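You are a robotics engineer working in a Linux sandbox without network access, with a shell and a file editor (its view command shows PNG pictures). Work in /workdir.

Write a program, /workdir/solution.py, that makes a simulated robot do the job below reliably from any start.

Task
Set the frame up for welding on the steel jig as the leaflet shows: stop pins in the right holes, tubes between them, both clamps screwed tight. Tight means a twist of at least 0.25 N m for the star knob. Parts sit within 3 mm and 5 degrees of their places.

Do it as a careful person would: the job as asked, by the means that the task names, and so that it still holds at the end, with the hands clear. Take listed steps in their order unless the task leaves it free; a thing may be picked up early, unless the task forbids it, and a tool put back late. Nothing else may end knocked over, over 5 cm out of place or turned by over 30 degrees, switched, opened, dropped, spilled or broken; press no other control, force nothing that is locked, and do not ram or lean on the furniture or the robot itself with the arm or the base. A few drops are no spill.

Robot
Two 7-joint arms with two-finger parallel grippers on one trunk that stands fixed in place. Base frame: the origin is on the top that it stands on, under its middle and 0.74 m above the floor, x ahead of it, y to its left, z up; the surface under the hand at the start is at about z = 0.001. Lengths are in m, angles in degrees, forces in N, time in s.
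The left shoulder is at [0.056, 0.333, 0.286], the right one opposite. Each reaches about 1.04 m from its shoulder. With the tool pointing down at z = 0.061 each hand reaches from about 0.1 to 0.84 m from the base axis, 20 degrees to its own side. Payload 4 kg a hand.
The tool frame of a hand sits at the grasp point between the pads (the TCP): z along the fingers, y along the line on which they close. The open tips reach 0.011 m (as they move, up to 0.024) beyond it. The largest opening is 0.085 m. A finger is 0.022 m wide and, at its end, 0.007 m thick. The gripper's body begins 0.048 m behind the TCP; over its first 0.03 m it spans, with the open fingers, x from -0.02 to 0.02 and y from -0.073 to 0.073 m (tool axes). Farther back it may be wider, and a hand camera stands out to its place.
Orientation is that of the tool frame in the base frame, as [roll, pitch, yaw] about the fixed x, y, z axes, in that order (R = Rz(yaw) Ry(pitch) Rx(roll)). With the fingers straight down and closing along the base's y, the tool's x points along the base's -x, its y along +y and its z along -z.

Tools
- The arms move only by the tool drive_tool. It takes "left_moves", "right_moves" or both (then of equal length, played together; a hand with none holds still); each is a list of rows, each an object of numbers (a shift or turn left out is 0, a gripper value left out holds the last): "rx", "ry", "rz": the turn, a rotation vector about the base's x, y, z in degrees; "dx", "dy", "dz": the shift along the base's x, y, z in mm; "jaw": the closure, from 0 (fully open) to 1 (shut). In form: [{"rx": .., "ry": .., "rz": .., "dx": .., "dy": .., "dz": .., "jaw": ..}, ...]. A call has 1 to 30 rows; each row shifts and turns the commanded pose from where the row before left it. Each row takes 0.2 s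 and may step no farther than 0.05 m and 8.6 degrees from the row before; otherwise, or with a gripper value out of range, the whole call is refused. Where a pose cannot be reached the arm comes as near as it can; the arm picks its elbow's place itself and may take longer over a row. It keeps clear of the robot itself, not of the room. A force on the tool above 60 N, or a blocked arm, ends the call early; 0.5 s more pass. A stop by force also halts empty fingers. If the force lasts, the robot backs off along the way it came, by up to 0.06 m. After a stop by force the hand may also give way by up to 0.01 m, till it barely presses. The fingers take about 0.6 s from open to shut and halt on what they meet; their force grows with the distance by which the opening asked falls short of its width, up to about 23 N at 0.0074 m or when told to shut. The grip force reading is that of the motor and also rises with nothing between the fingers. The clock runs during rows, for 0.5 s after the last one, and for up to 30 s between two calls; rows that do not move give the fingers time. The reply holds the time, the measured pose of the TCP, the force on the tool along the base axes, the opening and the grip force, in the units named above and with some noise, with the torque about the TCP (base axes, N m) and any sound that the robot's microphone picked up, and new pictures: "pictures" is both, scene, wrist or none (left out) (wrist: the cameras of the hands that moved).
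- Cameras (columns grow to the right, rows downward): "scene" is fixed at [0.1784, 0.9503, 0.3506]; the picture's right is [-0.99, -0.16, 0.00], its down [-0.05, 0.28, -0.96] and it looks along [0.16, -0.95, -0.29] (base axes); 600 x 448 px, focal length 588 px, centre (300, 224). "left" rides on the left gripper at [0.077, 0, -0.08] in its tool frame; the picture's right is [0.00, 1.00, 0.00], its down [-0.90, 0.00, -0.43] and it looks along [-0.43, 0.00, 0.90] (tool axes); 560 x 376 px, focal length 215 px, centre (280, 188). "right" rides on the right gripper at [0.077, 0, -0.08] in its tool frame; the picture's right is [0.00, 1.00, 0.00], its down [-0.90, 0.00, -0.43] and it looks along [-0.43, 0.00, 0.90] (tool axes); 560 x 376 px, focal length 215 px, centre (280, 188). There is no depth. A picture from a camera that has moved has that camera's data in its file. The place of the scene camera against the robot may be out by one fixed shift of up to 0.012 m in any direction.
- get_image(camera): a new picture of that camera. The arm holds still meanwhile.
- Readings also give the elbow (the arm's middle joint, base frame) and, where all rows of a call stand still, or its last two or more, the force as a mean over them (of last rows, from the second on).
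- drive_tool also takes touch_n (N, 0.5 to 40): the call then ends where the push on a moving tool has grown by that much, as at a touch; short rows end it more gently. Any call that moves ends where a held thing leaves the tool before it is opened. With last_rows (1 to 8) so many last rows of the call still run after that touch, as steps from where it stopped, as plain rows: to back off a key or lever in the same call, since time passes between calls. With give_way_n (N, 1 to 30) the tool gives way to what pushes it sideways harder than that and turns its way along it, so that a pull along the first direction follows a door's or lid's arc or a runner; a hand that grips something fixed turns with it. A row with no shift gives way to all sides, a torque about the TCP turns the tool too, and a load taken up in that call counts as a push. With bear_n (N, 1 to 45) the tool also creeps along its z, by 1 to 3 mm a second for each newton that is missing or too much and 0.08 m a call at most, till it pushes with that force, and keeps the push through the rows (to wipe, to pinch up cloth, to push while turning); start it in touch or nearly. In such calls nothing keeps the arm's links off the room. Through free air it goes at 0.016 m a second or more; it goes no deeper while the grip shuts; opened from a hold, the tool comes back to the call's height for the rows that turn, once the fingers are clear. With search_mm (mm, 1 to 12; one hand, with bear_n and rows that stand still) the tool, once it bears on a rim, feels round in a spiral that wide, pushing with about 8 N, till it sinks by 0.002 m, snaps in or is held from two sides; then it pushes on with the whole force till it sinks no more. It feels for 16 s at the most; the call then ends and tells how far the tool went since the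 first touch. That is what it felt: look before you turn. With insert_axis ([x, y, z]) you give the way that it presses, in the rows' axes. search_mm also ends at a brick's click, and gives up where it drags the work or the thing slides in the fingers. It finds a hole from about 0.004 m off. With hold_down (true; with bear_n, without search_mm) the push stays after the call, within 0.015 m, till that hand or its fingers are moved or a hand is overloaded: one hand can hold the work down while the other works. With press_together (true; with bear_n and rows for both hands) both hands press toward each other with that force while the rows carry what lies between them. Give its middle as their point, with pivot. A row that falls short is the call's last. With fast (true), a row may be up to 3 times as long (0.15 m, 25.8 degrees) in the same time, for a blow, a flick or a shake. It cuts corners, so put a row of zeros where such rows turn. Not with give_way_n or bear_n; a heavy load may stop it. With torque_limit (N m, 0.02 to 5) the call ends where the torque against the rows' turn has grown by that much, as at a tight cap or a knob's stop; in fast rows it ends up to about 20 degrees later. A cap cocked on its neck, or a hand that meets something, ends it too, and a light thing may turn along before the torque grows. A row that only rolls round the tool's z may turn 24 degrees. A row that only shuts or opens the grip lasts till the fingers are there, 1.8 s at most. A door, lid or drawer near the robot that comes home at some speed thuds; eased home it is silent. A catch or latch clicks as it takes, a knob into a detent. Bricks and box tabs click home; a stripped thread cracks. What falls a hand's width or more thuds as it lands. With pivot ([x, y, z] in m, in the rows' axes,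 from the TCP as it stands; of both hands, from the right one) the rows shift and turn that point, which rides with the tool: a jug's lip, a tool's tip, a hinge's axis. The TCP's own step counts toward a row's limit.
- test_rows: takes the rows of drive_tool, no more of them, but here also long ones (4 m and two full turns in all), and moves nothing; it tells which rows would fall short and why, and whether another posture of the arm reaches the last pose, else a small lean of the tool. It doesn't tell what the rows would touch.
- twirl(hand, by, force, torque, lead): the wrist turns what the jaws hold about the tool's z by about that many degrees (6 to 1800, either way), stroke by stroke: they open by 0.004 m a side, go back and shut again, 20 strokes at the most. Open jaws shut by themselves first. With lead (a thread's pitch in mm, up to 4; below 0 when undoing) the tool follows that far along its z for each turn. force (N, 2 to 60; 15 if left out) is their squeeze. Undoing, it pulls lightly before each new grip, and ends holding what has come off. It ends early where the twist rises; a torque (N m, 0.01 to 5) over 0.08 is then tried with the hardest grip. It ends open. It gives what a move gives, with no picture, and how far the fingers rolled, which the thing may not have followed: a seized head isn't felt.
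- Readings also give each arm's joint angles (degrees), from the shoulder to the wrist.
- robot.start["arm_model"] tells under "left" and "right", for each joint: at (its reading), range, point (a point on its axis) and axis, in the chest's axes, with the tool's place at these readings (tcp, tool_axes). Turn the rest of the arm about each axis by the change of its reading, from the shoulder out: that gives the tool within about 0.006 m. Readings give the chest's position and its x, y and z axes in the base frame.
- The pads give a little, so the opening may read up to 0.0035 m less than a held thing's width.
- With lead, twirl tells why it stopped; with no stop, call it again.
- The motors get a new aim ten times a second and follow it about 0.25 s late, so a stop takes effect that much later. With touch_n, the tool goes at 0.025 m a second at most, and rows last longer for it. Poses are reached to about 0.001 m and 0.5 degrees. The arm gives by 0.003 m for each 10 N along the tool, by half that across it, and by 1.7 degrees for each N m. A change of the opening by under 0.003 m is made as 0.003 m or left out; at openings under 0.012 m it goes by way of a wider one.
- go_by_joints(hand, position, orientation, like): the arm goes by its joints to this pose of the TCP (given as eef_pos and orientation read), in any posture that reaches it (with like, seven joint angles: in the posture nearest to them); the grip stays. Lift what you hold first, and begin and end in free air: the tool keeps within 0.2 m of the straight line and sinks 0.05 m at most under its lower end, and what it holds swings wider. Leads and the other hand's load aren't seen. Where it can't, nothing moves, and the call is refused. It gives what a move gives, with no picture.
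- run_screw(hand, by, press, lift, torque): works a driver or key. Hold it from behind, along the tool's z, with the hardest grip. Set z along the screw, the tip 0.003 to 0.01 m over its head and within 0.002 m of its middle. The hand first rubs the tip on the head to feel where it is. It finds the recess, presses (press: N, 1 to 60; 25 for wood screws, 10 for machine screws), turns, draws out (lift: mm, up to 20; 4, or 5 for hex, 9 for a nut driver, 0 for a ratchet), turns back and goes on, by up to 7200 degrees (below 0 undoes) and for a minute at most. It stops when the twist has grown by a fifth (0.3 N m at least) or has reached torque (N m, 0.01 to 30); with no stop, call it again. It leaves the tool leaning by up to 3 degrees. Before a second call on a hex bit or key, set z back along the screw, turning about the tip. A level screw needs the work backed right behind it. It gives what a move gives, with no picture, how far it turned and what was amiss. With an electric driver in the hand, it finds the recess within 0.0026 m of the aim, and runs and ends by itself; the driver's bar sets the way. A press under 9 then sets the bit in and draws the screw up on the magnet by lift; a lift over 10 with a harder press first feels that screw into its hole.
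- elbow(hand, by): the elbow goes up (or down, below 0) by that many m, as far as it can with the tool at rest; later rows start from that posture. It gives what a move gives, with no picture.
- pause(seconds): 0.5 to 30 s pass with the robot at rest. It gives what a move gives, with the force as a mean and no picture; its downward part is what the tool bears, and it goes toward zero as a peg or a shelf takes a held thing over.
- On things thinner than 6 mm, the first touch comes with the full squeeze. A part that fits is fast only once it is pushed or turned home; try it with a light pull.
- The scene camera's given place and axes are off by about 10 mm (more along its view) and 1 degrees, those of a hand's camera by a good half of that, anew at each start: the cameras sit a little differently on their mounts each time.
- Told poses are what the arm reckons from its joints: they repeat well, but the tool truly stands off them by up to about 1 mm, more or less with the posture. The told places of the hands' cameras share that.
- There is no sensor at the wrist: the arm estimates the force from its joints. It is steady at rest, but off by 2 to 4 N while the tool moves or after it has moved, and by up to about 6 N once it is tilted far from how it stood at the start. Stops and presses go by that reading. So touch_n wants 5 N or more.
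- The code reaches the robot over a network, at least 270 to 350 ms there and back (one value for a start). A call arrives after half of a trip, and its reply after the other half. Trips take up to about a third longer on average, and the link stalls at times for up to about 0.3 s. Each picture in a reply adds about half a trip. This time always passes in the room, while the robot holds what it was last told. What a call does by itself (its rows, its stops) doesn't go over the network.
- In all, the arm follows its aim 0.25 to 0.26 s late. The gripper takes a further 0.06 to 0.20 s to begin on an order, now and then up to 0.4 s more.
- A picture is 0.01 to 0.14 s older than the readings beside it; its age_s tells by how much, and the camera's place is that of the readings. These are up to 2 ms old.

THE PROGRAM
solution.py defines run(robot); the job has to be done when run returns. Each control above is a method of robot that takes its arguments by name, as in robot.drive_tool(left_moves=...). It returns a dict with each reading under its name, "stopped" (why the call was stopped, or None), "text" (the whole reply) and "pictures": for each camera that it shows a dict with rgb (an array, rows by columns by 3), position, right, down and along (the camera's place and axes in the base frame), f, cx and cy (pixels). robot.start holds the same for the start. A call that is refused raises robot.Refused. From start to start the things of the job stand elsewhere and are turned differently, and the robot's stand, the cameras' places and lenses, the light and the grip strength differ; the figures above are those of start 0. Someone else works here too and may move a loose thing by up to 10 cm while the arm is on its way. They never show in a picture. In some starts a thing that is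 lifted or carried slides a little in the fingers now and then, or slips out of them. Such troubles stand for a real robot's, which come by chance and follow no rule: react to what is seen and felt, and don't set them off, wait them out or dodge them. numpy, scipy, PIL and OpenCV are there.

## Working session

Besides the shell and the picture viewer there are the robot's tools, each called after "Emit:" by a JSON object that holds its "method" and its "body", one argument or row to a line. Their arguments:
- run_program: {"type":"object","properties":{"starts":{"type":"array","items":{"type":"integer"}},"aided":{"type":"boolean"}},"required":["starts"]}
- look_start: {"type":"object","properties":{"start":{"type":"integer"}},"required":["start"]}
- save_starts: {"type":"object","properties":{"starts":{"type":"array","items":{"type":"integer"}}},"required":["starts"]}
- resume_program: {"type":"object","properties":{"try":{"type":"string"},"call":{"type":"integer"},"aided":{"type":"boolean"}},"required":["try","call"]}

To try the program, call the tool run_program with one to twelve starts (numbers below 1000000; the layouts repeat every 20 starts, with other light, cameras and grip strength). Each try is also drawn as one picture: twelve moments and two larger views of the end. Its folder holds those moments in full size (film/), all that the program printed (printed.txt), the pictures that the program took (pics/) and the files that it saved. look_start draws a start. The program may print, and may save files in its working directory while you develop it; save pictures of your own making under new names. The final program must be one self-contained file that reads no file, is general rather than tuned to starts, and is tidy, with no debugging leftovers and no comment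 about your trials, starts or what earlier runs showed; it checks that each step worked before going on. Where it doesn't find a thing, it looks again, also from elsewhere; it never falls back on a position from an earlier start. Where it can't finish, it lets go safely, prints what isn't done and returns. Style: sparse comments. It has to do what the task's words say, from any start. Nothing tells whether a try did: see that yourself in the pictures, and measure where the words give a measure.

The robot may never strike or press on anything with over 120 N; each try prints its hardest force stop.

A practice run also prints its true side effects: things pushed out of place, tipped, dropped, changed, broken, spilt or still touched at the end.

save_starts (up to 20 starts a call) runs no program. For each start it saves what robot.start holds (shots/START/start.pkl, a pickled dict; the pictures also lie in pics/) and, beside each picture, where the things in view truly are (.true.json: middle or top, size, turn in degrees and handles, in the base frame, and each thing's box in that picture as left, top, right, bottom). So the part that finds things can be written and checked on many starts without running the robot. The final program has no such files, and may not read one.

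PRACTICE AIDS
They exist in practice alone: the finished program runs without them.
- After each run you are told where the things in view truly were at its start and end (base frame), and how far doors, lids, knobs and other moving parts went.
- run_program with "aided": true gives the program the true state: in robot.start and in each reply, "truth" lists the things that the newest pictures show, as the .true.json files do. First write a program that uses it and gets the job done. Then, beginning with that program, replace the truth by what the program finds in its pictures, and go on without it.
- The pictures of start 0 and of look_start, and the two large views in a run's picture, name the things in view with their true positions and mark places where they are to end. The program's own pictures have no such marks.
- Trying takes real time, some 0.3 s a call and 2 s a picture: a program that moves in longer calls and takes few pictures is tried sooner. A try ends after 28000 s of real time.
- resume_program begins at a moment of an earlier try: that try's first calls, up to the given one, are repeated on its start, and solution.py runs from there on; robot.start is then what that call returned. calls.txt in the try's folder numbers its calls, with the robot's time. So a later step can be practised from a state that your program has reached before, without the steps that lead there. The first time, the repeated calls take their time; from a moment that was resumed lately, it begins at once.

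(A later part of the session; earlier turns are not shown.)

```bash
cd /workdir && cat src/30_arm.py src/40_bench.py
```

```text
class Trouble(Exception):
    """A step did not go as planned and may be tried again."""


class Stuck(Exception):
    """The job cannot go on."""


class Arm:
    UPPER, FORE, HAND = 0.4208, 0.3143, 0.3097
    FULL = 0.085

    def __init__(self, link, name):
        self.link, self.name = link, name
        self.side = 1 if name == 'left' else -1
        model, picture = link.reply['arm_model'][name], link.reply['pictures'][name]
        self.foot = np.r_[np.add(link.reply['chest position'], model['point'][0])[:2], 0]
        self.shoulder = self.foot + UP * link.reply['chest position'][2]
        self.aim = self.at
        self.held = self.grasp = self.width = self.jig = self.view = None
        axes = Rotation.from_matrix(np.c_[picture['right'], picture['down'], picture['along']])
        self.eye = inv(self.at) @ pose(picture['position'], R=axes.as_matrix())
        self.focal, self.centre = picture['f'], np.array([picture['cx'], picture['cy']]) - 0.5
        self.size = np.array(np.shape(picture['rgb'])[1::-1])
        self.white = np.full(3, 100.0)

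    def read(self, what):
        return self.link.reply[f'{self.name}_{what}']

    @property
    def at(self):
        R = Rotation.from_euler('xyz', self.read('orientation'), degrees=True).as_matrix()
        return pose(self.read('eef_pos'), R=R)

    @property
    def gap(self):
        return self.read('finger_gap')

    @property
    def lost_hold(self):
        return self.held is not None and self.gap < self.width - 0.01

    def links(self):
        T = self.at
        joints = [self.shoulder, np.array(self.read('elbow')), apply(T, (0, 0, -self.HAND)), apply(T, (0, 0, -0.05))]
        return [Box.rod(a, b, r) for a, b, r in zip(joints, joints[1:], (0.06, 0.06, 0.09))]

    def posture(self, T):
        """The right-handed joint angles for a pose with the elbow straight up, and the arm's stretch."""
        z = T[:3, 2]
        span = T[:3, 3] - self.HAND * z - self.shoulder
        stretch = np.linalg.norm(span)
        out = unit(span * (1, 1, 0))
        across = np.cross(UP, out)
        at_shoulder = (self.UPPER ** 2 + stretch ** 2 - self.FORE ** 2) / (2 * self.UPPER * stretch)
        at_elbow = (stretch ** 2 - self.UPPER ** 2 - self.FORE ** 2) / (2 * self.UPPER * self.FORE)
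        lift = np.arccos(span[2] / stretch) - np.arccos(np.clip(at_shoulder, -1, 1))
        flex = np.arccos(np.clip(at_elbow, -1, 1))
        fore = np.sin(lift + flex) * out + np.cos(lift + flex) * UP
        hinge = np.cross(fore, z)
        hinge = unit(hinge * np.sign(hinge @ across + 0.15) + 0.05 * across)
        swing = np.arctan2(np.cross(across, hinge) @ fore, across @ hinge)
        bend = np.arctan2(np.cross(fore, z) @ hinge, fore @ z)
        roll = np.arctan2(hinge @ T[:3, 0], -hinge @ T[:3, 1])
        return np.degrees([np.arctan2(out[1], out[0]), lift, 0, flex, -swing, bend, roll]), stretch

    def strain(self, T):
        """How awkward a pose is; infinite when it is out of reach."""
        (azimuth, lift, _, _, swing, bend, roll), stretch = self.posture(T)
        if not 0.25 < stretch < 0.728 or lift < 0 or max(abs(bend), abs(swing)) > 112 or max(abs(roll), abs(azimuth)) > 165:
            return np.inf
        return (max(0.28 - stretch, 0) * 20 + max(stretch - 0.62, 0) * 15 + max(12 - lift, 0) / 8
                + max(abs(roll) - 115, 0) / 20 + max(abs(swing) - 45, 0) / 40)

    def roll(self):
        """The present wrist roll, on the side of its stop where the last joint really is."""
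        joint = -self.side * self.read('joint angles')[6]
        return joint + wrap(self.posture(self.aim)[0][6] - joint)

    def swivel(self):
        return abs(self.read('joint angles')[2])

    def route(self, A, B, height, roll, pace=1.0):
        """Poses from A up to a height, across and down to B that keep the wrist off its stop."""
        def split(T):
            tilt = turn(unit(np.cross(-UP, T[:3, 2])), np.degrees(np.arccos(np.clip(-T[2, 2], -1, 1))))
            yaw = heading(-(tilt.T @ T[:3, 0]))
            return yaw, rotvec(tool_axes(yaw).T @ T[:3, :3])

        (yaw_a, tilt_a), (yaw_b, tilt_b) = split(A), split(B)
        a, b = (T[:2, 3] - self.foot[:2] for T in (A, B))
        swing, lengths = heading(b) - heading(a), np.linalg.norm([a, b], axis=1)
        best = np.inf, None
        for spin in wrap(yaw_b - yaw_a) + np.array([0, 360, -360]):
            across = []
            for s in np.linspace(0, 1, 3 + int(max(np.linalg.norm(b - a) / 0.045, abs(spin) / 16, abs(swing) / 12))):
                xy, turned = a + s * (b - a), s ** pace if pace >= 1 else 1 - (1 - s) ** (1 / pace)
                radius = max(np.linalg.norm(xy), min(np.interp(s, (0, 1), lengths), 0.36))
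                angle = heading(xy) if abs(swing) < 120 else heading(a) + s * swing
                tilt = Rotation.from_rotvec(tilt_a + turned * (tilt_b - tilt_a), degrees=True).as_matrix()
                z = max(height, np.interp(s, (0, 1), (A[2, 3], B[2, 3])))
                across.append(pose(self.foot + turn(UP, angle) @ (radius, 0, z), R=tool_axes(yaw_a + turned * spin) @ tilt))
            end = abs(np.unwrap([roll] + [self.posture(T)[0][6] for T in across], period=360)[-1])
            if end < best[0]:
                best = end, across + [B]
            if end < 180:
                break
        return best[1]

    def rows(self, path, step, angle):
        """Rows of at most step m and angle degrees that follow the path."""
        poses, rows = [self.aim, *path], []
        for A, B in zip(poses, poses[1:]):
            shift, spin = B[:3, 3] - A[:3, 3], rotvec(B[:3, :3] @ A[:3, :3].T)
            n = int(np.ceil(max(np.linalg.norm(shift) / step, np.linalg.norm(spin) / angle) - 1e-4))
            rows += [np.r_[shift * 1000, spin] / max(n, 1)] * n
        return rows or [np.zeros(6)]

    def spelled(self, rows, gap=None):
        moves = [dict(zip(('dx', 'dy', 'dz', 'rx', 'ry', 'rz'), map(float, row))) for row in rows]
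        if gap is not None:
            moves[0]['jaw'] = float(np.clip(1 - gap / self.FULL, 0, 1))
        return {f'{self.name}_moves': moves}

    def reaches(self, path):
        keep = np.unique(np.linspace(0, len(path) - 1, 30).round().astype(int))
        try:
            return 'short' not in self.link.robot.test_rows(**self.spelled(self.rows([path[i] for i in keep], 9, 180)))['text']
        except self.link.robot.Refused:
            return False

    def move(self, path, step=0.048, gap=None, **options):
        """Follows a path; tells whether it ended early, at a touch."""
        rows = self.rows(np.reshape(path, (-1, 4, 4)), step, 8.4)
        for first in range(0, len(rows), 30):
            batch, start = rows[first:first + 30], self.aim
            stopped = self.link.call('drive_tool', **self.spelled(batch, gap), **options)['stopped'] or ''
            for row in batch:
                self.aim = pose(self.aim[:3, 3] + row[:3] / 1000,
                                R=Rotation.from_rotvec(row[3:], degrees=True).as_matrix() @ self.aim[:3, :3])
            touched = 'as much as was asked' in stopped
            if touched:
                way = unit(self.aim[:3, 3] - start[:3, 3])
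                self.aim = shifted(start, way * (way @ (self.at[:3, 3] - start[:3, 3])))
            off, askew = apart(self.aim, self.at)
            if off > 0.003 or askew > 1.5 or (stopped and not touched):
                self.aim = self.at
            if self.lost_hold:
                raise Trouble(f'the {self.held.kind.name} slipped out')
            if touched:
                return True
            if stopped or off > 0.012 or askew > 6:
                raise Trouble(f'the {self.name} arm did not get there: {stopped}')
        return False

    def shift(self, by, **options):
        return self.move(shifted(self.aim, by), **options)

    def grip(self, gap):
        self.move(self.aim, gap=gap)

    def home_in(self, T, heights):
        """Comes down over a pose in steps, making up for the mean miss of the steps before."""
        misses, slack = [], np.zeros(6)
        for height in heights:
            self.move(pose(T[:3, 3] + (*slack[:2], height), R=twist(slack)[:3, :3] @ T[:3, :3]), step=0.02)
            askew = np.radians(rotvec(self.aim[:3, :3] @ self.at[:3, :3].T))
            misses.append(np.r_[self.aim[:3, 3] - self.at[:3, 3], askew])
            slack = np.mean(misses, axis=0)

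    def straighten(self, T=None):
        """Goes by the joints to a pose, or stays, with the elbow straight up."""
        T = self.aim if T is None else T
        like = self.posture(T)[0] * np.resize([-self.side, 1], 7)
        try:
            self.link.call('go_by_joints', hand=self.name, position=T[:3, 3].tolist(), like=like.tolist(),
                           orientation=Rotation.from_matrix(T[:3, :3]).as_euler('xyz', degrees=True).tolist())
        except self.link.robot.Refused:
            return False
        self.aim = T if apart(T, self.at)[0] < 0.003 else self.at
        return apart(T, self.at)[0] < 0.01


class Link:
    """The robot, its newest readings and its two arms."""

    def __init__(self, robot):
        self.robot, self.reply = robot, robot.start
        self.arms = [Arm(self, 'right'), Arm(self, 'left')]

    def call(self, tool, **arguments):
        self.reply = getattr(self.robot, tool)(**arguments)
        return self.reply

    def other(self, arm):
        return self.arms[arm is self.arms[0]]

    def trunk(self):
        return [Box.rod(np.zeros(3), UP * 0.05, 0.044), Box(pose((-0.015, 0, 0.09)), (0.094, 0.03, 0.022)),
                Box.rod(UP * 0.1, np.array([-0.17, 0, 0.8]), 0.025),
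                *(Box.rod(arm.foot, arm.shoulder, 0.052) for arm in self.arms)]


class Part:
    def __init__(self, kind, T, strayed):
        self.kind, self.T, self.strayed = kind, T, strayed
        self.barred = []

    @property
    def middle(self):
        return apply(self.T, self.kind.middle)


class Bench:
    """What is known of the work place, and the moves among its things."""
    CELL = 0.005

    def __init__(self, robot):
        self.link = Link(robot)
        self.arms = self.link.arms
        self.jig = self.rack = None
        self.leaflet = -0.32, 0.32
        self.parts = []
        self.cells = np.dstack([*np.mgrid[-0.55:0.42:self.CELL, -0.65:0.8:self.CELL]])
        self.bare = np.zeros(self.cells.shape[:2], bool)

    def stands(self):
        """The leaflet stand behind the jig, and the room kept for the next work place's."""
        if self.jig is None:
            return []
        slope = pose(R=turn((0, 1, 0), 27)) @ pose((0.08, 0, 0.14))
        return [Box(self.jig @ pose((0.165, (a + b) / 2, -PLATE_Z)) @ slope, (0.08, (b - a) / 2, 0.165))
                for a, b in (self.leaflet, (0.57, 1.05))]

    def plate(self):
        return Box(self.jig @ pose((0, 0, -PLATE_Z / 2)), (0.125, 0.175, PLATE_Z / 2))

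    def studs(self):
        return [Box(self.jig @ pose((0, y, 0)), (0.004, 0.004, STUD_Z - PLATE_Z)) for y in (-0.05, 0.05)]

    def things(self, without=None):
        """What a part may rest on, besides the bench top."""
        skipped = [without] + [arm.held for arm in self.arms]
        return ([self.plate()] + [self.rack] * (self.rack is not None)
                + [box for part in self.parts if part not in skipped for box in part.kind.boxes(part.T)])

    def obstacles(self, without=None):
        fixed = [Box(pose((0, 0, -0.5)), (3, 3, 0.5))] + self.link.trunk()
        if self.jig is None:
            return fixed + [Box(pose((0.9, 0, 0)), (0.45, 3, 0.28))]
        wall = Box(self.jig @ pose((0.91, 0, 0)), (0.5, 3, 3))
        return fixed + [wall] + self.stands() + self.studs() + self.things(without)

    def floor(self, z=0.0):
        """The cells of the bench top, in the base frame."""
        return apply(self.jig, np.dstack([self.cells, np.full(self.bare.shape, z - PLATE_Z)]))

    def cell_of(self, points):
        at = np.round((apply(inv(self.jig), points)[..., :2] - self.cells[0, 0]) / self.CELL).astype(int)
        return tuple(np.moveaxis(np.clip(at, 0, np.array(self.bare.shape) - 1), -1, 0))

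    def way(self, arm, A, B, roll, gaps, load, grasp, links=()):
        """The lowest route from A to B that passes everything, or None."""
        balls, margin = np.vstack([hand_balls(gap) for gap in gaps]), 0.015
        obstacles = [*self.obstacles(load), Box(SAME, (3, 3, 0.025)), *links]
        if load:
            points = load.kind.balls
            balls = np.vstack([balls, np.c_[apply(inv(grasp), points[:, :3]), points[:, 3]]])
            margin = 0.007 + 0.03 * load.kind.length
        for height in np.arange(max(min(A[2, 3], B[2, 3]), 0.05), 0.42, 0.012):
            for pace in (1, 3, 1 / 3):
                path = arm.route(A, B, height, roll, pace)
                across = [T for P, Q in zip(path[:-2], path[1:-1]) for T in (P, (P + Q) / 2, Q)]
                if (all(0.247 < arm.posture(T)[1] < 0.732 for T in path)
                        and clearance(balls, across, obstacles) > margin):
                    return path
        return None

    def travel(self, arm, T, gap=None):
        """Takes a hand, with what it holds, to a pose; tells whether it found a way."""
        other = self.link.other(arm)
        if T is not self.rest(arm):
            self.park(other)
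        for again in (False, True):
            path = self.way(arm, arm.aim, T, arm.roll(), (arm.gap, gap or arm.gap), arm.held, arm.grasp, other.links())
            if path and arm.reaches(path):
                arm.move(path, 0.03 if arm.held else 0.048, gap)
                if not arm.held and arm.swivel() > 25:
                    arm.straighten()
                return True
            if arm.held or again or arm.swivel() < 8 or not arm.straighten():
                break
        return False

    @lru_cache
    def rest(self, arm):
        return pose(arm.foot + turn(UP, 62 * arm.side) @ (0.41, 0, 0.29), R=tool_axes(62 * arm.side + 180))

    def park(self, arm):
        rest = self.rest(arm)
        if apart(arm.aim, rest)[0] > 0.02 and not (self.travel(arm, rest) or arm.straighten(rest)):
            raise Trouble(f'the {arm.name} arm cannot get out of the way')

    def withdraw(self, arm, by):
        way = away(arm.aim)
        heights = [h for h in np.arange(0.04, by + 0.001, 0.01) if 0.247 < arm.posture(shifted(arm.aim, way * h))[1] < 0.73]
        arm.shift(way * max(heights, default=0.04))
```

```bash
cd /workdir && cat src/45_lookout.py src/48_handler.py
```

```text
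def around(middle, radius):
    return middle + np.c_[np.vstack([ring(radius, 12), ring(radius / 2, 6)]), np.zeros(18)]


class Lookout(Bench):
    """Finds the jig and the parts with the hand cameras."""
    STATIONS = [(0, 0.33), (0.05, -0.33), (-0.2, -0.33), (-0.22, -0.05), (-0.2, 0.25), (0.22, 0.4),
                (-0.2, 0.5), (-0.4, -0.33), (0.25, -0.38), (0, 0), (0.03, 0.55), (-0.36, 0.12)]
    LEVELS = np.array([0, RACK_Z, PLATE_Z, PLATE_Z + 0.025, PLATE_Z + 0.04])

    def __init__(self, robot):
        super().__init__(robot)
        self.last_seen = {}

    def screens(self, arm):
        return self.stands() + self.link.trunk() + self.link.other(arm).links() + arm.links()[:1]

    def look(self, arm):
        arm.move(arm.aim, pictures='wrist')
        arm.view = View(arm, self.link.reply['pictures'][arm.name], self.screens(arm))
        return arm.view

    def look_at(self, points, height, unlike=(), side=(0, 0, 0)):
        """A view of some points from above or somewhat from a side, unlike certain earlier views."""
        middle, options = points.mean(0), []
        obstacles, balls, screens = self.obstacles(), hand_balls(Arm.FULL), self.stands() + self.link.trunk()
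        for arm in self.arms:
            roll = arm.roll()
            for yaw, (lean, slant) in product(range(0, 360, 30), ((0, 6), (0, 18), (0, 32), (-20, -8), (-20, 4))):
                R = tool_axes(yaw, lean)
                eye = middle + turn(UP, yaw) @ (-height * np.tan(np.radians(slant)), 0, height)
                T = pose(eye - R @ arm.eye[:3, 3], R=R)
                cost = arm.strain(T)
                if cost < np.inf and clearance(balls, T, obstacles) > 0.02:
                    steep = unit(eye - points)[:, 2] * Camera(arm, T, Arm.FULL, screens).shows(points)
                    cost += 8 * (1 - steep.mean()) + abs(arm.posture(T)[0][6] - roll) / 400 + apart(T, arm.aim)[0]
                    cost += sum(4 * ramp(np.linalg.norm(unit(v.p - middle) - unit(eye - middle)), 0.45, 0.1) for v in unlike)
                    options.append((cost + 6 * ramp(abs(unit(eye - middle) @ side), 0.45, 0.2), arm, T))
        for _, arm, T in sorted(options, key=lambda option: option[0])[:8]:
            if self.travel(arm, T, Arm.FULL):
                return self.look(arm)
        return None

    def find_the_jig(self):
        views = [View(arm, self.link.reply['pictures'][arm.name], []) for arm in self.arms]
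        guess = max(map(find_jig, views), key=lambda found: found[1])[0]
        for arm in self.arms:
            arm.move(pose((min(arm.aim[0, 3], 0.44), arm.aim[1, 3], 0.33), R=arm.aim[:3, :3]))
        views = []
        for middle in [guess[:3, 3], *((0.33, y, PLATE_Z) for y in (0, -0.25, 0.25, -0.5, 0.5))]:
            for _ in range(2):
                view = self.look_at(around(np.minimum(middle, (0.42, 1, 1)), 0.18), 0.38, views[-1:])
                if view is None:
                    break
                views.append(view)
                jig, count = find_jig(view)
                if count > 26:
                    self.jig = jig
                    return view.arm
                if count < 14:
                    break
                middle = jig[:3, 3]
        raise Stuck('the jig was not found')

    def calibrate(self, arm):
        """Finds how the camera sits on the hand, and the jig to a fraction of a millimetre."""
        views, side = [], np.sign(arm.roll()) or 1
        obstacles, balls, holes = self.obstacles(), hand_balls(Arm.FULL), apply(self.jig, HOLES)
        for roll, height in ((115, 0.2), (60, 0.15), (0, 0.24), (-60, 0.15), (-115, 0.2), (-90, 0.27), (30, 0.2)):
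            options = []
            for x, y in product((-0.12, -0.06, 0, 0.05), np.arange(-0.18, 0.19, 0.06)):
                p = apply(self.jig, (x, y, height - PLATE_Z))
                T = pose(p, R=tool_axes(heading(p - arm.foot) + 180 + side * roll))
                if arm.strain(T) < np.inf and clearance(balls, T, obstacles) > 0.02:
                    spread = min([0.14] + [np.linalg.norm(p[:2] - v.tool[:2, 3]) for v in views])
                    count = Camera(arm, T, Arm.FULL, []).shows(holes).sum()
                    options.append((arm.strain(T) - min(count, 24) / 6 - 14 * spread, T))
            if options and self.travel(arm, min(options, key=lambda option: option[0])[1], Arm.FULL):
                views.append(self.look(arm))
            if len(views) >= 5:
                eye, jig, good = calibrate(views, arm.eye, self.jig)
                if good:
                    arm.eye, arm.jig, self.jig = eye, jig, jig
                    arm.white = plate_colour(views, jig)
                    return views
        raise Stuck(f'the {arm.name} camera could not be set by the jig')

    def find_the_leaflet(self, views):
        y = np.arange(-0.45, 0.45, 0.005)
        foot = apply(self.jig, np.c_[np.full_like(y, 0.181), y, np.full_like(y, 0.015 - PLATE_Z)])
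        paper = 0
        for view in views:
            view.screens = view.screens[len(self.stands()):]
            paper = paper + view.shows(foot) * (1 - 2 * sample(view.tints['green'], view.project(foot)))
        middle = y[np.convolve(np.clip(paper, -1, 1), np.ones(85), 'same').argmax()]
        if abs(middle) < 0.2:
            self.leaflet = middle - 0.22, middle + 0.22

    def fit(self, kind, T, views, spread, without=None):
        seated = kind is PIN and T[2, 2] > 0.95
        seat = [Box(T @ pose((0, 0, -0.02)), (0.05, 0.05, 0.02))] * int(seated)
        return Fit(kind, T, views, self.things(without) + seat).refine(spread)

    def plausible(self, fit):
        """Whether a fit is good and leaves the part outside everything else."""
        inner = apply(fit.T, fit.kind.middle + 0.6 * (fit.kind.skin[:, :3] - fit.kind.middle))
        inner = inner[inner[:, 2] > apply(fit.T, fit.kind.middle)[2] - 0.002]
        others = self.things() + self.stands() + self.link.trunk()
        return fit.good and clearance(np.c_[inner, np.zeros(len(inner))], SAME, others) > -0.003

    def note(self, kind, T, strayed=False):
        part = Part(kind, T, strayed)
        self.parts.append(part)
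        if part.middle[2] < 0.022:
            self.bare |= kind.boxes(T)[0].distance(self.floor(part.middle[2])) < 0.02
        return part

    def missing(self, kind):
        return kind.count - sum(part.kind is kind for part in self.parts)

    def map_bench(self, view):
        floor = self.floor()
        seen = view.shows(floor) & (np.linalg.norm(floor - view.p, axis=2) < 0.55)
        self.bare |= seen & (sample(view.tints['green'], view.project(floor)) > 0.6)

    def scan(self, view, kinds, middle, radius):
        """Takes in the parts that stand upright in a view, on the bench top or in the rack."""
        for kind in kinds:
            for _, T in candidates(view, kind, SAME, RACK_Z * (kind is PIN), middle, radius, 2 * kind.count + 2):
                if all(np.linalg.norm(part.T[:3, 3] - T[:3, 3]) > 0.015 for part in self.parts):
                    fit = self.fit(kind, T, [view], kind.level(3))
                    if fit.shown > 0.99 and self.plausible(fit) and self.missing(kind):
                        self.note(kind, fit.T)
        pins = np.array([part.T[:2, 3] for part in self.parts if part.kind is PIN])
        if self.rack is None and len(pins) == PIN.count:
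            (x, y), size, yaw = cv2.minAreaRect((pins * 1000).astype(np.float32))
            self.rack = Box(pose((x / 1000, y / 1000, RACK_Z / 2), yaw), (*(np.array(size) / 2000 + 0.029), RACK_Z / 2))

    def survey(self):
        views = {station: [] for station in self.STATIONS}
        for station in self.STATIONS * 2:
            kinds = [kind for kind in KINDS if self.missing(kind)]
            if not kinds:
                return
            middle = apply(self.jig, (*station, -PLATE_Z))
            view = self.look_at(around(middle, 0.16), 0.36, views[station])
            if view:
                views[station].append(view)
                self.map_bench(view)
                self.scan(view, kinds, middle, 0.27)

    def at_rest(self, kind, T, floor, view):
        """How a part that seems to lie at T on a level floor would rest on the things there, or None."""
        middle, along = apply(T, kind.middle), pose(yaw=heading(T[:, 0]))
        s = np.linspace(-1, 1, 31) * (kind.length / 2 - 0.006) * kind.slender
        z = np.arange(0.001, 0.1, 0.002)
        column = (middle * (1, 1, 0) + s[:, None] * along[:3, 0])[:, None] + z[:, None] * UP
        inside = np.any([box.distance(column) < 0 for box in self.things()], axis=0)
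        heights, slopes = (inside * (z + 0.001)).max(1), np.linspace(-0.6, 0.6, 121)
        levels = (heights - slopes[:, None] * s).max(1)
        k = (levels + 0.005 * np.abs(slopes)).argmin()
        if abs(levels[k] - floor) > 0.012:
            return None
        ray = view.p - middle
        tilt = pose(middle, R=turn(along[:3, 1], -np.degrees(np.arctan(slopes[k])))) @ pose(-middle)
        return shifted(tilt @ T, ray / ray[2] * (levels[k] - floor))

    def sightings(self, kind, view, middle, radius, hints=()):
        """The ways in which a stray part may lie near a point, going by one view."""
        guesses, kept = [], list(hints)
        for stance, floor in product(kind.stances, (0, 0.018, 0.035, 0.055, 0.075)):
            for score, T in candidates(view, kind, stance, floor, middle, radius, 6 + kind.count):
                guesses.append((score + 0.1 * (stance is SAME), self.at_rest(kind, T, floor, view)))
        for _, T in sorted(guesses, key=lambda guess: -guess[0]):
            if T is not None and not any(np.less(apart(kind.alike(T, other), other), (0.005, 10)).all() for other in kept):
                kept.append(T)
        fits = [self.fit(kind, T, [view], kind.loose(3)) for T in kept[:20]]
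        return sorted((fit for fit in fits if fit.match > 0.6 and fit.tint > 0.3 and fit.shown > 0.4),
                      key=lambda fit: -fit.agreement - 0.15 * self.plausible(fit))

    def levelled(self, fit):
        """A fit made exactly level if it nearly is, on the nearest known height."""
        kind, T = fit.kind, fit.T
        if kind is PIN and abs(T[2, 2]) < 0.99:
            T = fit.T = T @ pose(yaw=heading(T[2, :2]) - 90)
        axis = T[:3, np.abs(T[2, :3]).argmax()]
        axis = axis * np.sign(axis[2])
        lean, middle = np.degrees(np.arccos(min(axis[2], 1))), apply(T, kind.middle)
        if lean < 12 and abs(T[2, 0]) * kind.length * kind.slender < 0.007:
            T = pose(middle, R=turn(unit(np.cross(axis, UP)), lean)) @ pose(-middle) @ T
            base = T[2, 3] if T[2, 2] > 0.99 else apply(T, kind.balls[:, :3])[:, 2].min()
            drop = min(self.LEVELS - base, key=abs)
            level = self.fit(kind, shifted(T, UP * drop), fit.views, kind.level(2))
            if abs(drop) < 0.006 and self.evidence(level) > 0.8 * self.evidence(fit):
                return level
        return fit

    @staticmethod
    def evidence(fit):
        """How many edges bear a fit out, allowing each view its own small error of place."""
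        spread = np.array([0.0007, 0.0007, 0.0007, 0.003, 0.003, 0.003])
        frame = pose(apply(fit.T, fit.kind.middle))
        return sum(Fit(fit.kind, fit.T, [view], fit.boxes).settle(frame, spread).evidence for view in fit.views)

    def identify(self, kind, guesses, views):
        """The pose, among some guesses and their lookalikes, that the views bear out best, or None."""
        fits = [self.fit(kind, T, views, kind.loose(4)) for T in guesses]
        for T in [fit.T for fit in sorted(fits, key=lambda fit: -fit.evidence)[:2] if fit.match > 0.5]:
            fits += [self.fit(kind, T @ twin, views, kind.loose(2)) for twin in kind.twins]
        fits = [fit for fit in fits if fit.shown > 0.6 and self.plausible(fit)]
        return self.levelled(max(fits, key=self.evidence)).T if fits else None

    def seek(self, kind, near, hints=()):
        """Looks for a stray part, first near a point and then all over the bench."""
        near = near * (1, 1, 0)
        stations = sorted(apply(self.jig, np.c_[self.STATIONS, np.full(len(self.STATIONS), -PLATE_Z)]),
                          key=lambda station: np.linalg.norm(station - near))
        tried = []
        for middle, radius in [(near, 0.11), (near, 0.18), (near, 0.18)] + [(station, 0.2) for station in stations]:
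            first = self.look_at(around(middle, radius + kind.length / 4), 0.22 + 0.7 * radius, tried[-2:])
            if first is None:
                continue
            tried.append(first)
            self.map_bench(first)
            guesses = [fit.T for fit in self.sightings(kind, first, middle, radius + 0.04, hints)[:8]]
            if not guesses:
                continue
            middle = apply(guesses[0], kind.middle)
            side = guesses[0][:3, 2] * (kind is LONG and abs(guesses[0][2, 2]) < 0.5)
            second = self.look_at(around(middle, 0.03 + kind.length / 2), 0.2 + 0.3 * kind.length, [first], side)
            if second:
                guesses += [fit.T for fit in self.sightings(kind, second, middle, 0.07)[:4]]
                T = self.identify(kind, guesses, [first, second])
                if T is not None:
                    return self.note(kind, T, strayed=True)
        return None

    def find_again(self, part):
        self.parts.remove(part)
        self.last_seen[part.kind] = part.middle
        self.seek(part.kind, part.middle, [part.T])

    def spot(self, part, view):
        """Measures a part anew; tells whether it is still there."""
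        kind, level = part.kind, np.abs(part.T[2, :3]).max() > 0.99999
        for mm in (2, 6):
            fit = self.fit(kind, part.T, [view], kind.level(mm) if level else (mm, mm, 1, 2, 1, kind.level(mm)[5]), part)
            if fit.good or mm == 2 and fit.match > 0.8 and fit.tint > 0.45:
                part.T = kind.alike(fit.T, part.T)
                return True
        return False

    def in_hand(self, arm, view):
        """Measures how the held part sits in the fingers."""
        kind = arm.held.kind
        for mm, degrees in ((2, 3), (5, 8), (12, 15)):
            fit = Fit(kind, view.tool @ inv(arm.grasp), [view])
            skew = 0.3 if kind.slender else 3
            if fit.refine((mm, 0.5, mm, 0.3, degrees, skew), view.tool).agreement > 0.6:
                arm.grasp = inv(kind.alike(fit.T, view.tool @ inv(arm.grasp))) @ view.tool
                return True
        return False


Stop = namedtuple('Stop', 'cost T gap roll')
Plan = namedtuple('Plan', 'cost arm grip pick drop')


class Handler(Lookout):
    """Takes parts up and lays them down."""
    STEEPEST, SLANT_COST = 66, 1 / 12

    def stops(self, arm, kind, T, grip, spares, obstacles):
        """The ways in which a hand can stand with a grip at a part that lies at T."""
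        found = []
        for same in T @ kind.symmetries:
            tool = same @ grip.T
            slant = np.degrees(np.arccos(np.clip(-tool[2, 2], -1, 1)))
            if slant > self.STEEPEST or max(arm.strain(tool), arm.strain(shifted(tool, UP * 0.07))) == np.inf:
                continue
            way = [shifted(tool, away(tool) * h) for h in (0, 0.012, 0.03, 0.06)]
            for k, gap in enumerate(np.add(grip.width, spares)):
                balls = hand_balls(gap)
                body = balls[balls[:, 3] > 0.005]
                room = clearance(balls, way, obstacles)
                if room > 0.001 and clearance(body, tool, kind.boxes(same)) > -0.001:
                    crowd = ramp(clearance(body, way, obstacles), 0.02, 0) + ramp(room, 0.0025, 0)
                    cost = arm.strain(tool) + crowd + k / 2 + slant * self.SLANT_COST
                    found.append(Stop(cost, tool, gap, arm.posture(tool)[0][6]))
                    break
        return found

    def picks(self, part, T):
        """A function that gives the stops at which an arm can take a part at T by one of its grips."""
        obstacles = self.obstacles(part)

        @lru_cache(None)
        def of(arm, k):
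            found = []
            for stop in self.stops(arm, part.kind, T, part.kind.grips[k], (0.012, 0.007), obstacles):
                if not any(barred is arm and apart(stop.T, other)[1] < 10 for barred, other in part.barred):
                    off, askew = apart(shifted(stop.T, UP * 0.1), arm.aim)
                    tips = apply(stop.T, np.outer((1, -1), (0, stop.gap / 2 + 0.008, 0)) + (0, 0, 0.02))
                    unknown = (tips[:, 2] < 0.02) & ~self.bare[self.cell_of(tips)]
                    found.append(stop._replace(cost=stop.cost + off + askew / 300 + unknown.mean()))
            return found
        return of

    def plans(self, part, T, goal, picks):
        """The ways to take a part from T to a goal, the handiest first."""
        kind, obstacles, found = part.kind, self.obstacles(part), []
        slants = np.array([kind.slants(T), kind.slants(goal)])
        bounds = [grip.cost for grip in kind.grips] + slants.sum(0) * self.SLANT_COST
        for k in np.argsort(bounds):
            if slants[:, k].max() > self.STEEPEST:
                continue
            found.sort(key=lambda plan: -plan.cost)
            while found and found[-1].cost < bounds[k] + 0.3:
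                yield found.pop()
            grip = kind.grips[k]
            for arm in self.arms:
                drops = picks(arm, k) and self.stops(arm, kind, goal, grip, (0.006,), obstacles)
                pairs = [Plan(grip.cost + pick.cost + drop.cost + abs(drop.roll - pick.roll) / 150, arm, grip, pick, drop)
                         for pick, drop in product(picks(arm, k), drops)]
                found += sorted(pairs, key=lambda plan: plan.cost)[:4]
        yield from sorted(found, key=lambda plan: plan.cost)

    def plan(self, part, T, goal, picks=None):
        """The handiest way to take a part from T to a goal for which there is a route, or None."""
        failed = []
        for plan in self.plans(part, T, goal, picks or self.picks(part, T)):
            if any(arm is plan.arm and max(apart(a, plan.pick.T)[1], apart(b, plan.drop.T)[1]) < 20 for arm, a, b in failed):
                continue
            over = shifted(plan.drop.T, UP * 0.04)
            if self.way(plan.arm, plan.pick.T, over, plan.pick.roll, [plan.grip.width], part, plan.grip.T):
                return plan
            failed.append((plan.arm, plan.pick.T, plan.drop.T))
            if len(failed) > 10:
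                break
        return None

    def free_spots(self, part):
        """Poses on the bench top with room for a part, the handiest first."""
        floor = self.floor(0.012)
        room = ndimage.distance_transform_edt(ndimage.binary_closing(self.bare, iterations=2)) * self.CELL
        room = np.min([room] + [box.distance(floor) for box in self.obstacles(part)[1:]], axis=0)
        line = np.outer(np.linspace(-0.5, 0.5, 9), (part.kind.length, 0, 0))
        spots = []
        for p, yaw in product(floor[::8, ::8][room[::8, ::8] > 0.035] * (1, 1, 0), range(0, 360, 30)):
            T = pose(p, yaw)
            clear = room[self.cell_of(apply(T, line))].min()
            if clear > 0.03:
                reach = min(abs(np.linalg.norm(p - arm.foot) - 0.43) for arm in self.arms)
                spots.append((3 * np.linalg.norm(p - part.middle) + 8 * reach - 40 * min(clear, 0.07) + CHANCE.random(), T))
        return [T for _, T in sorted(spots, key=lambda spot: spot[0])[:50]]

    def detour(self, part, goal=None):
        """A plan that lays a part down where it can go on to a goal, or else as upright as can be."""
        picks, spots, fallback = self.picks(part, part.T), self.free_spots(part), None
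        for release, stance in part.kind.releases():
            plans = ((self.plan(part, part.T, spot @ release, picks), spot @ stance) for spot in spots)
            for plan, after in islice((each for each in plans if each[0]), 4):
                if goal is None or self.plan(part, after, goal):
                    return plan
                fallback = fallback or plan
        return fallback

    def pick(self, part, plan):
        """Takes a part up by a plan; gives False if that has to be planned anew."""
        arm, pick, before = plan.arm, plan.pick.T, part.T
        hover = 0.14 if part.kind is LONG else 0.085
        hovers = [shifted(pick, way * h) for h in (hover, hover - 0.03) for way in (away(pick), UP)]
        if not any(arm.strain(T) < np.inf and self.travel(arm, T, plan.pick.gap) for T in hovers):
            part.barred.append((arm, pick))
            return False
        if not self.spot(part, self.look(arm)):
            self.find_again(part)
            raise Trouble(f'the {part.kind.name} is not where it was')
        off, askew = apart(part.T, before)
        if off > 0.006 or askew > 8:
            return False
        pick = part.T @ inv(before) @ pick
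        part.barred.append((arm, pick))
        start = shifted(pick, away(pick) * 0.036)
        if not arm.reaches([start, pick]):
            return False
        arm.move(start)
        if arm.shift(pick[:3, 3] - arm.at[:3, 3], step=0.005, touch_n=9):
            arm.shift(away(pick) * 0.0015)
        if apart(arm.at, pick)[0] < 0.005:
            arm.grip(0)
            if abs(arm.gap - plan.grip.width) > 0.004:
                arm.grip(0)
            if abs(arm.gap - plan.grip.width) < 0.004:
                arm.held, arm.width, part.T = part, arm.gap, pick @ inv(plan.grip.T)
                arm.grasp = plan.grip.T @ pose(apply(inv(pick), arm.at[:3, 3]) * (1, 0, 1))
                return True
            arm.grip(plan.pick.gap)
        arm.move(shifted(pick, away(pick) * 0.06))
        return False

    def take(self, part, planner):
        """Takes a part up by the first plan that works; gives that plan, or None if there is none."""
        for _ in range(8):
            plan = planner()
            if plan is None or self.pick(part, plan):
                part.barred = []
                return plan
        self.find_again(part)
        raise Trouble(f'the {part.kind.name} could not be taken')

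    def release(self, arm):
        part, arm.held = arm.held, None
        part.T, part.strayed = arm.at @ inv(arm.grasp), True
        arm.grip(min(arm.gap + 0.007, Arm.FULL))
        self.withdraw(arm, 0.13 if part.kind is LONG else 0.09)
        return part

    def set_down(self, arm, T):
        """Lays the held part down at T, or failing that where it is, and finds out how it lies."""
        depth = arm.at[2, 3]
        if self.travel(arm, shifted(T @ arm.grasp, UP * 0.06)):
            self.in_hand(arm, self.look(arm))
            arm.move(shifted(T @ arm.grasp, UP * 0.03))
            depth = 0.036
        arm.shift(-UP * depth, step=0.005, touch_n=6)
        self.find_again(self.release(arm))

    def lay_aside(self, part, goal=None):
        plan = self.take(part, lambda: self.detour(part, goal))
        if plan:
            self.set_down(plan.arm, plan.drop.T @ inv(plan.grip.T))
        return plan is not None

    def free_hands(self):
        """After a mishap: puts back what is held, and looks for what has slipped out."""
        for arm in self.arms:
            if arm.held and not arm.lost_hold:
                try:
                    self.set_down(arm, arm.held.T)
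                except Trouble:
                    if arm.held and not arm.lost_hold:
                        arm.shift(-UP * arm.at[2, 3], step=0.005, touch_n=6)
                        self.find_again(self.release(arm))
            if arm.held:
                part, arm.held = arm.held, None
                part.T = arm.at @ inv(arm.grasp)
                self.withdraw(arm, 0.08)
                self.find_again(part)
```

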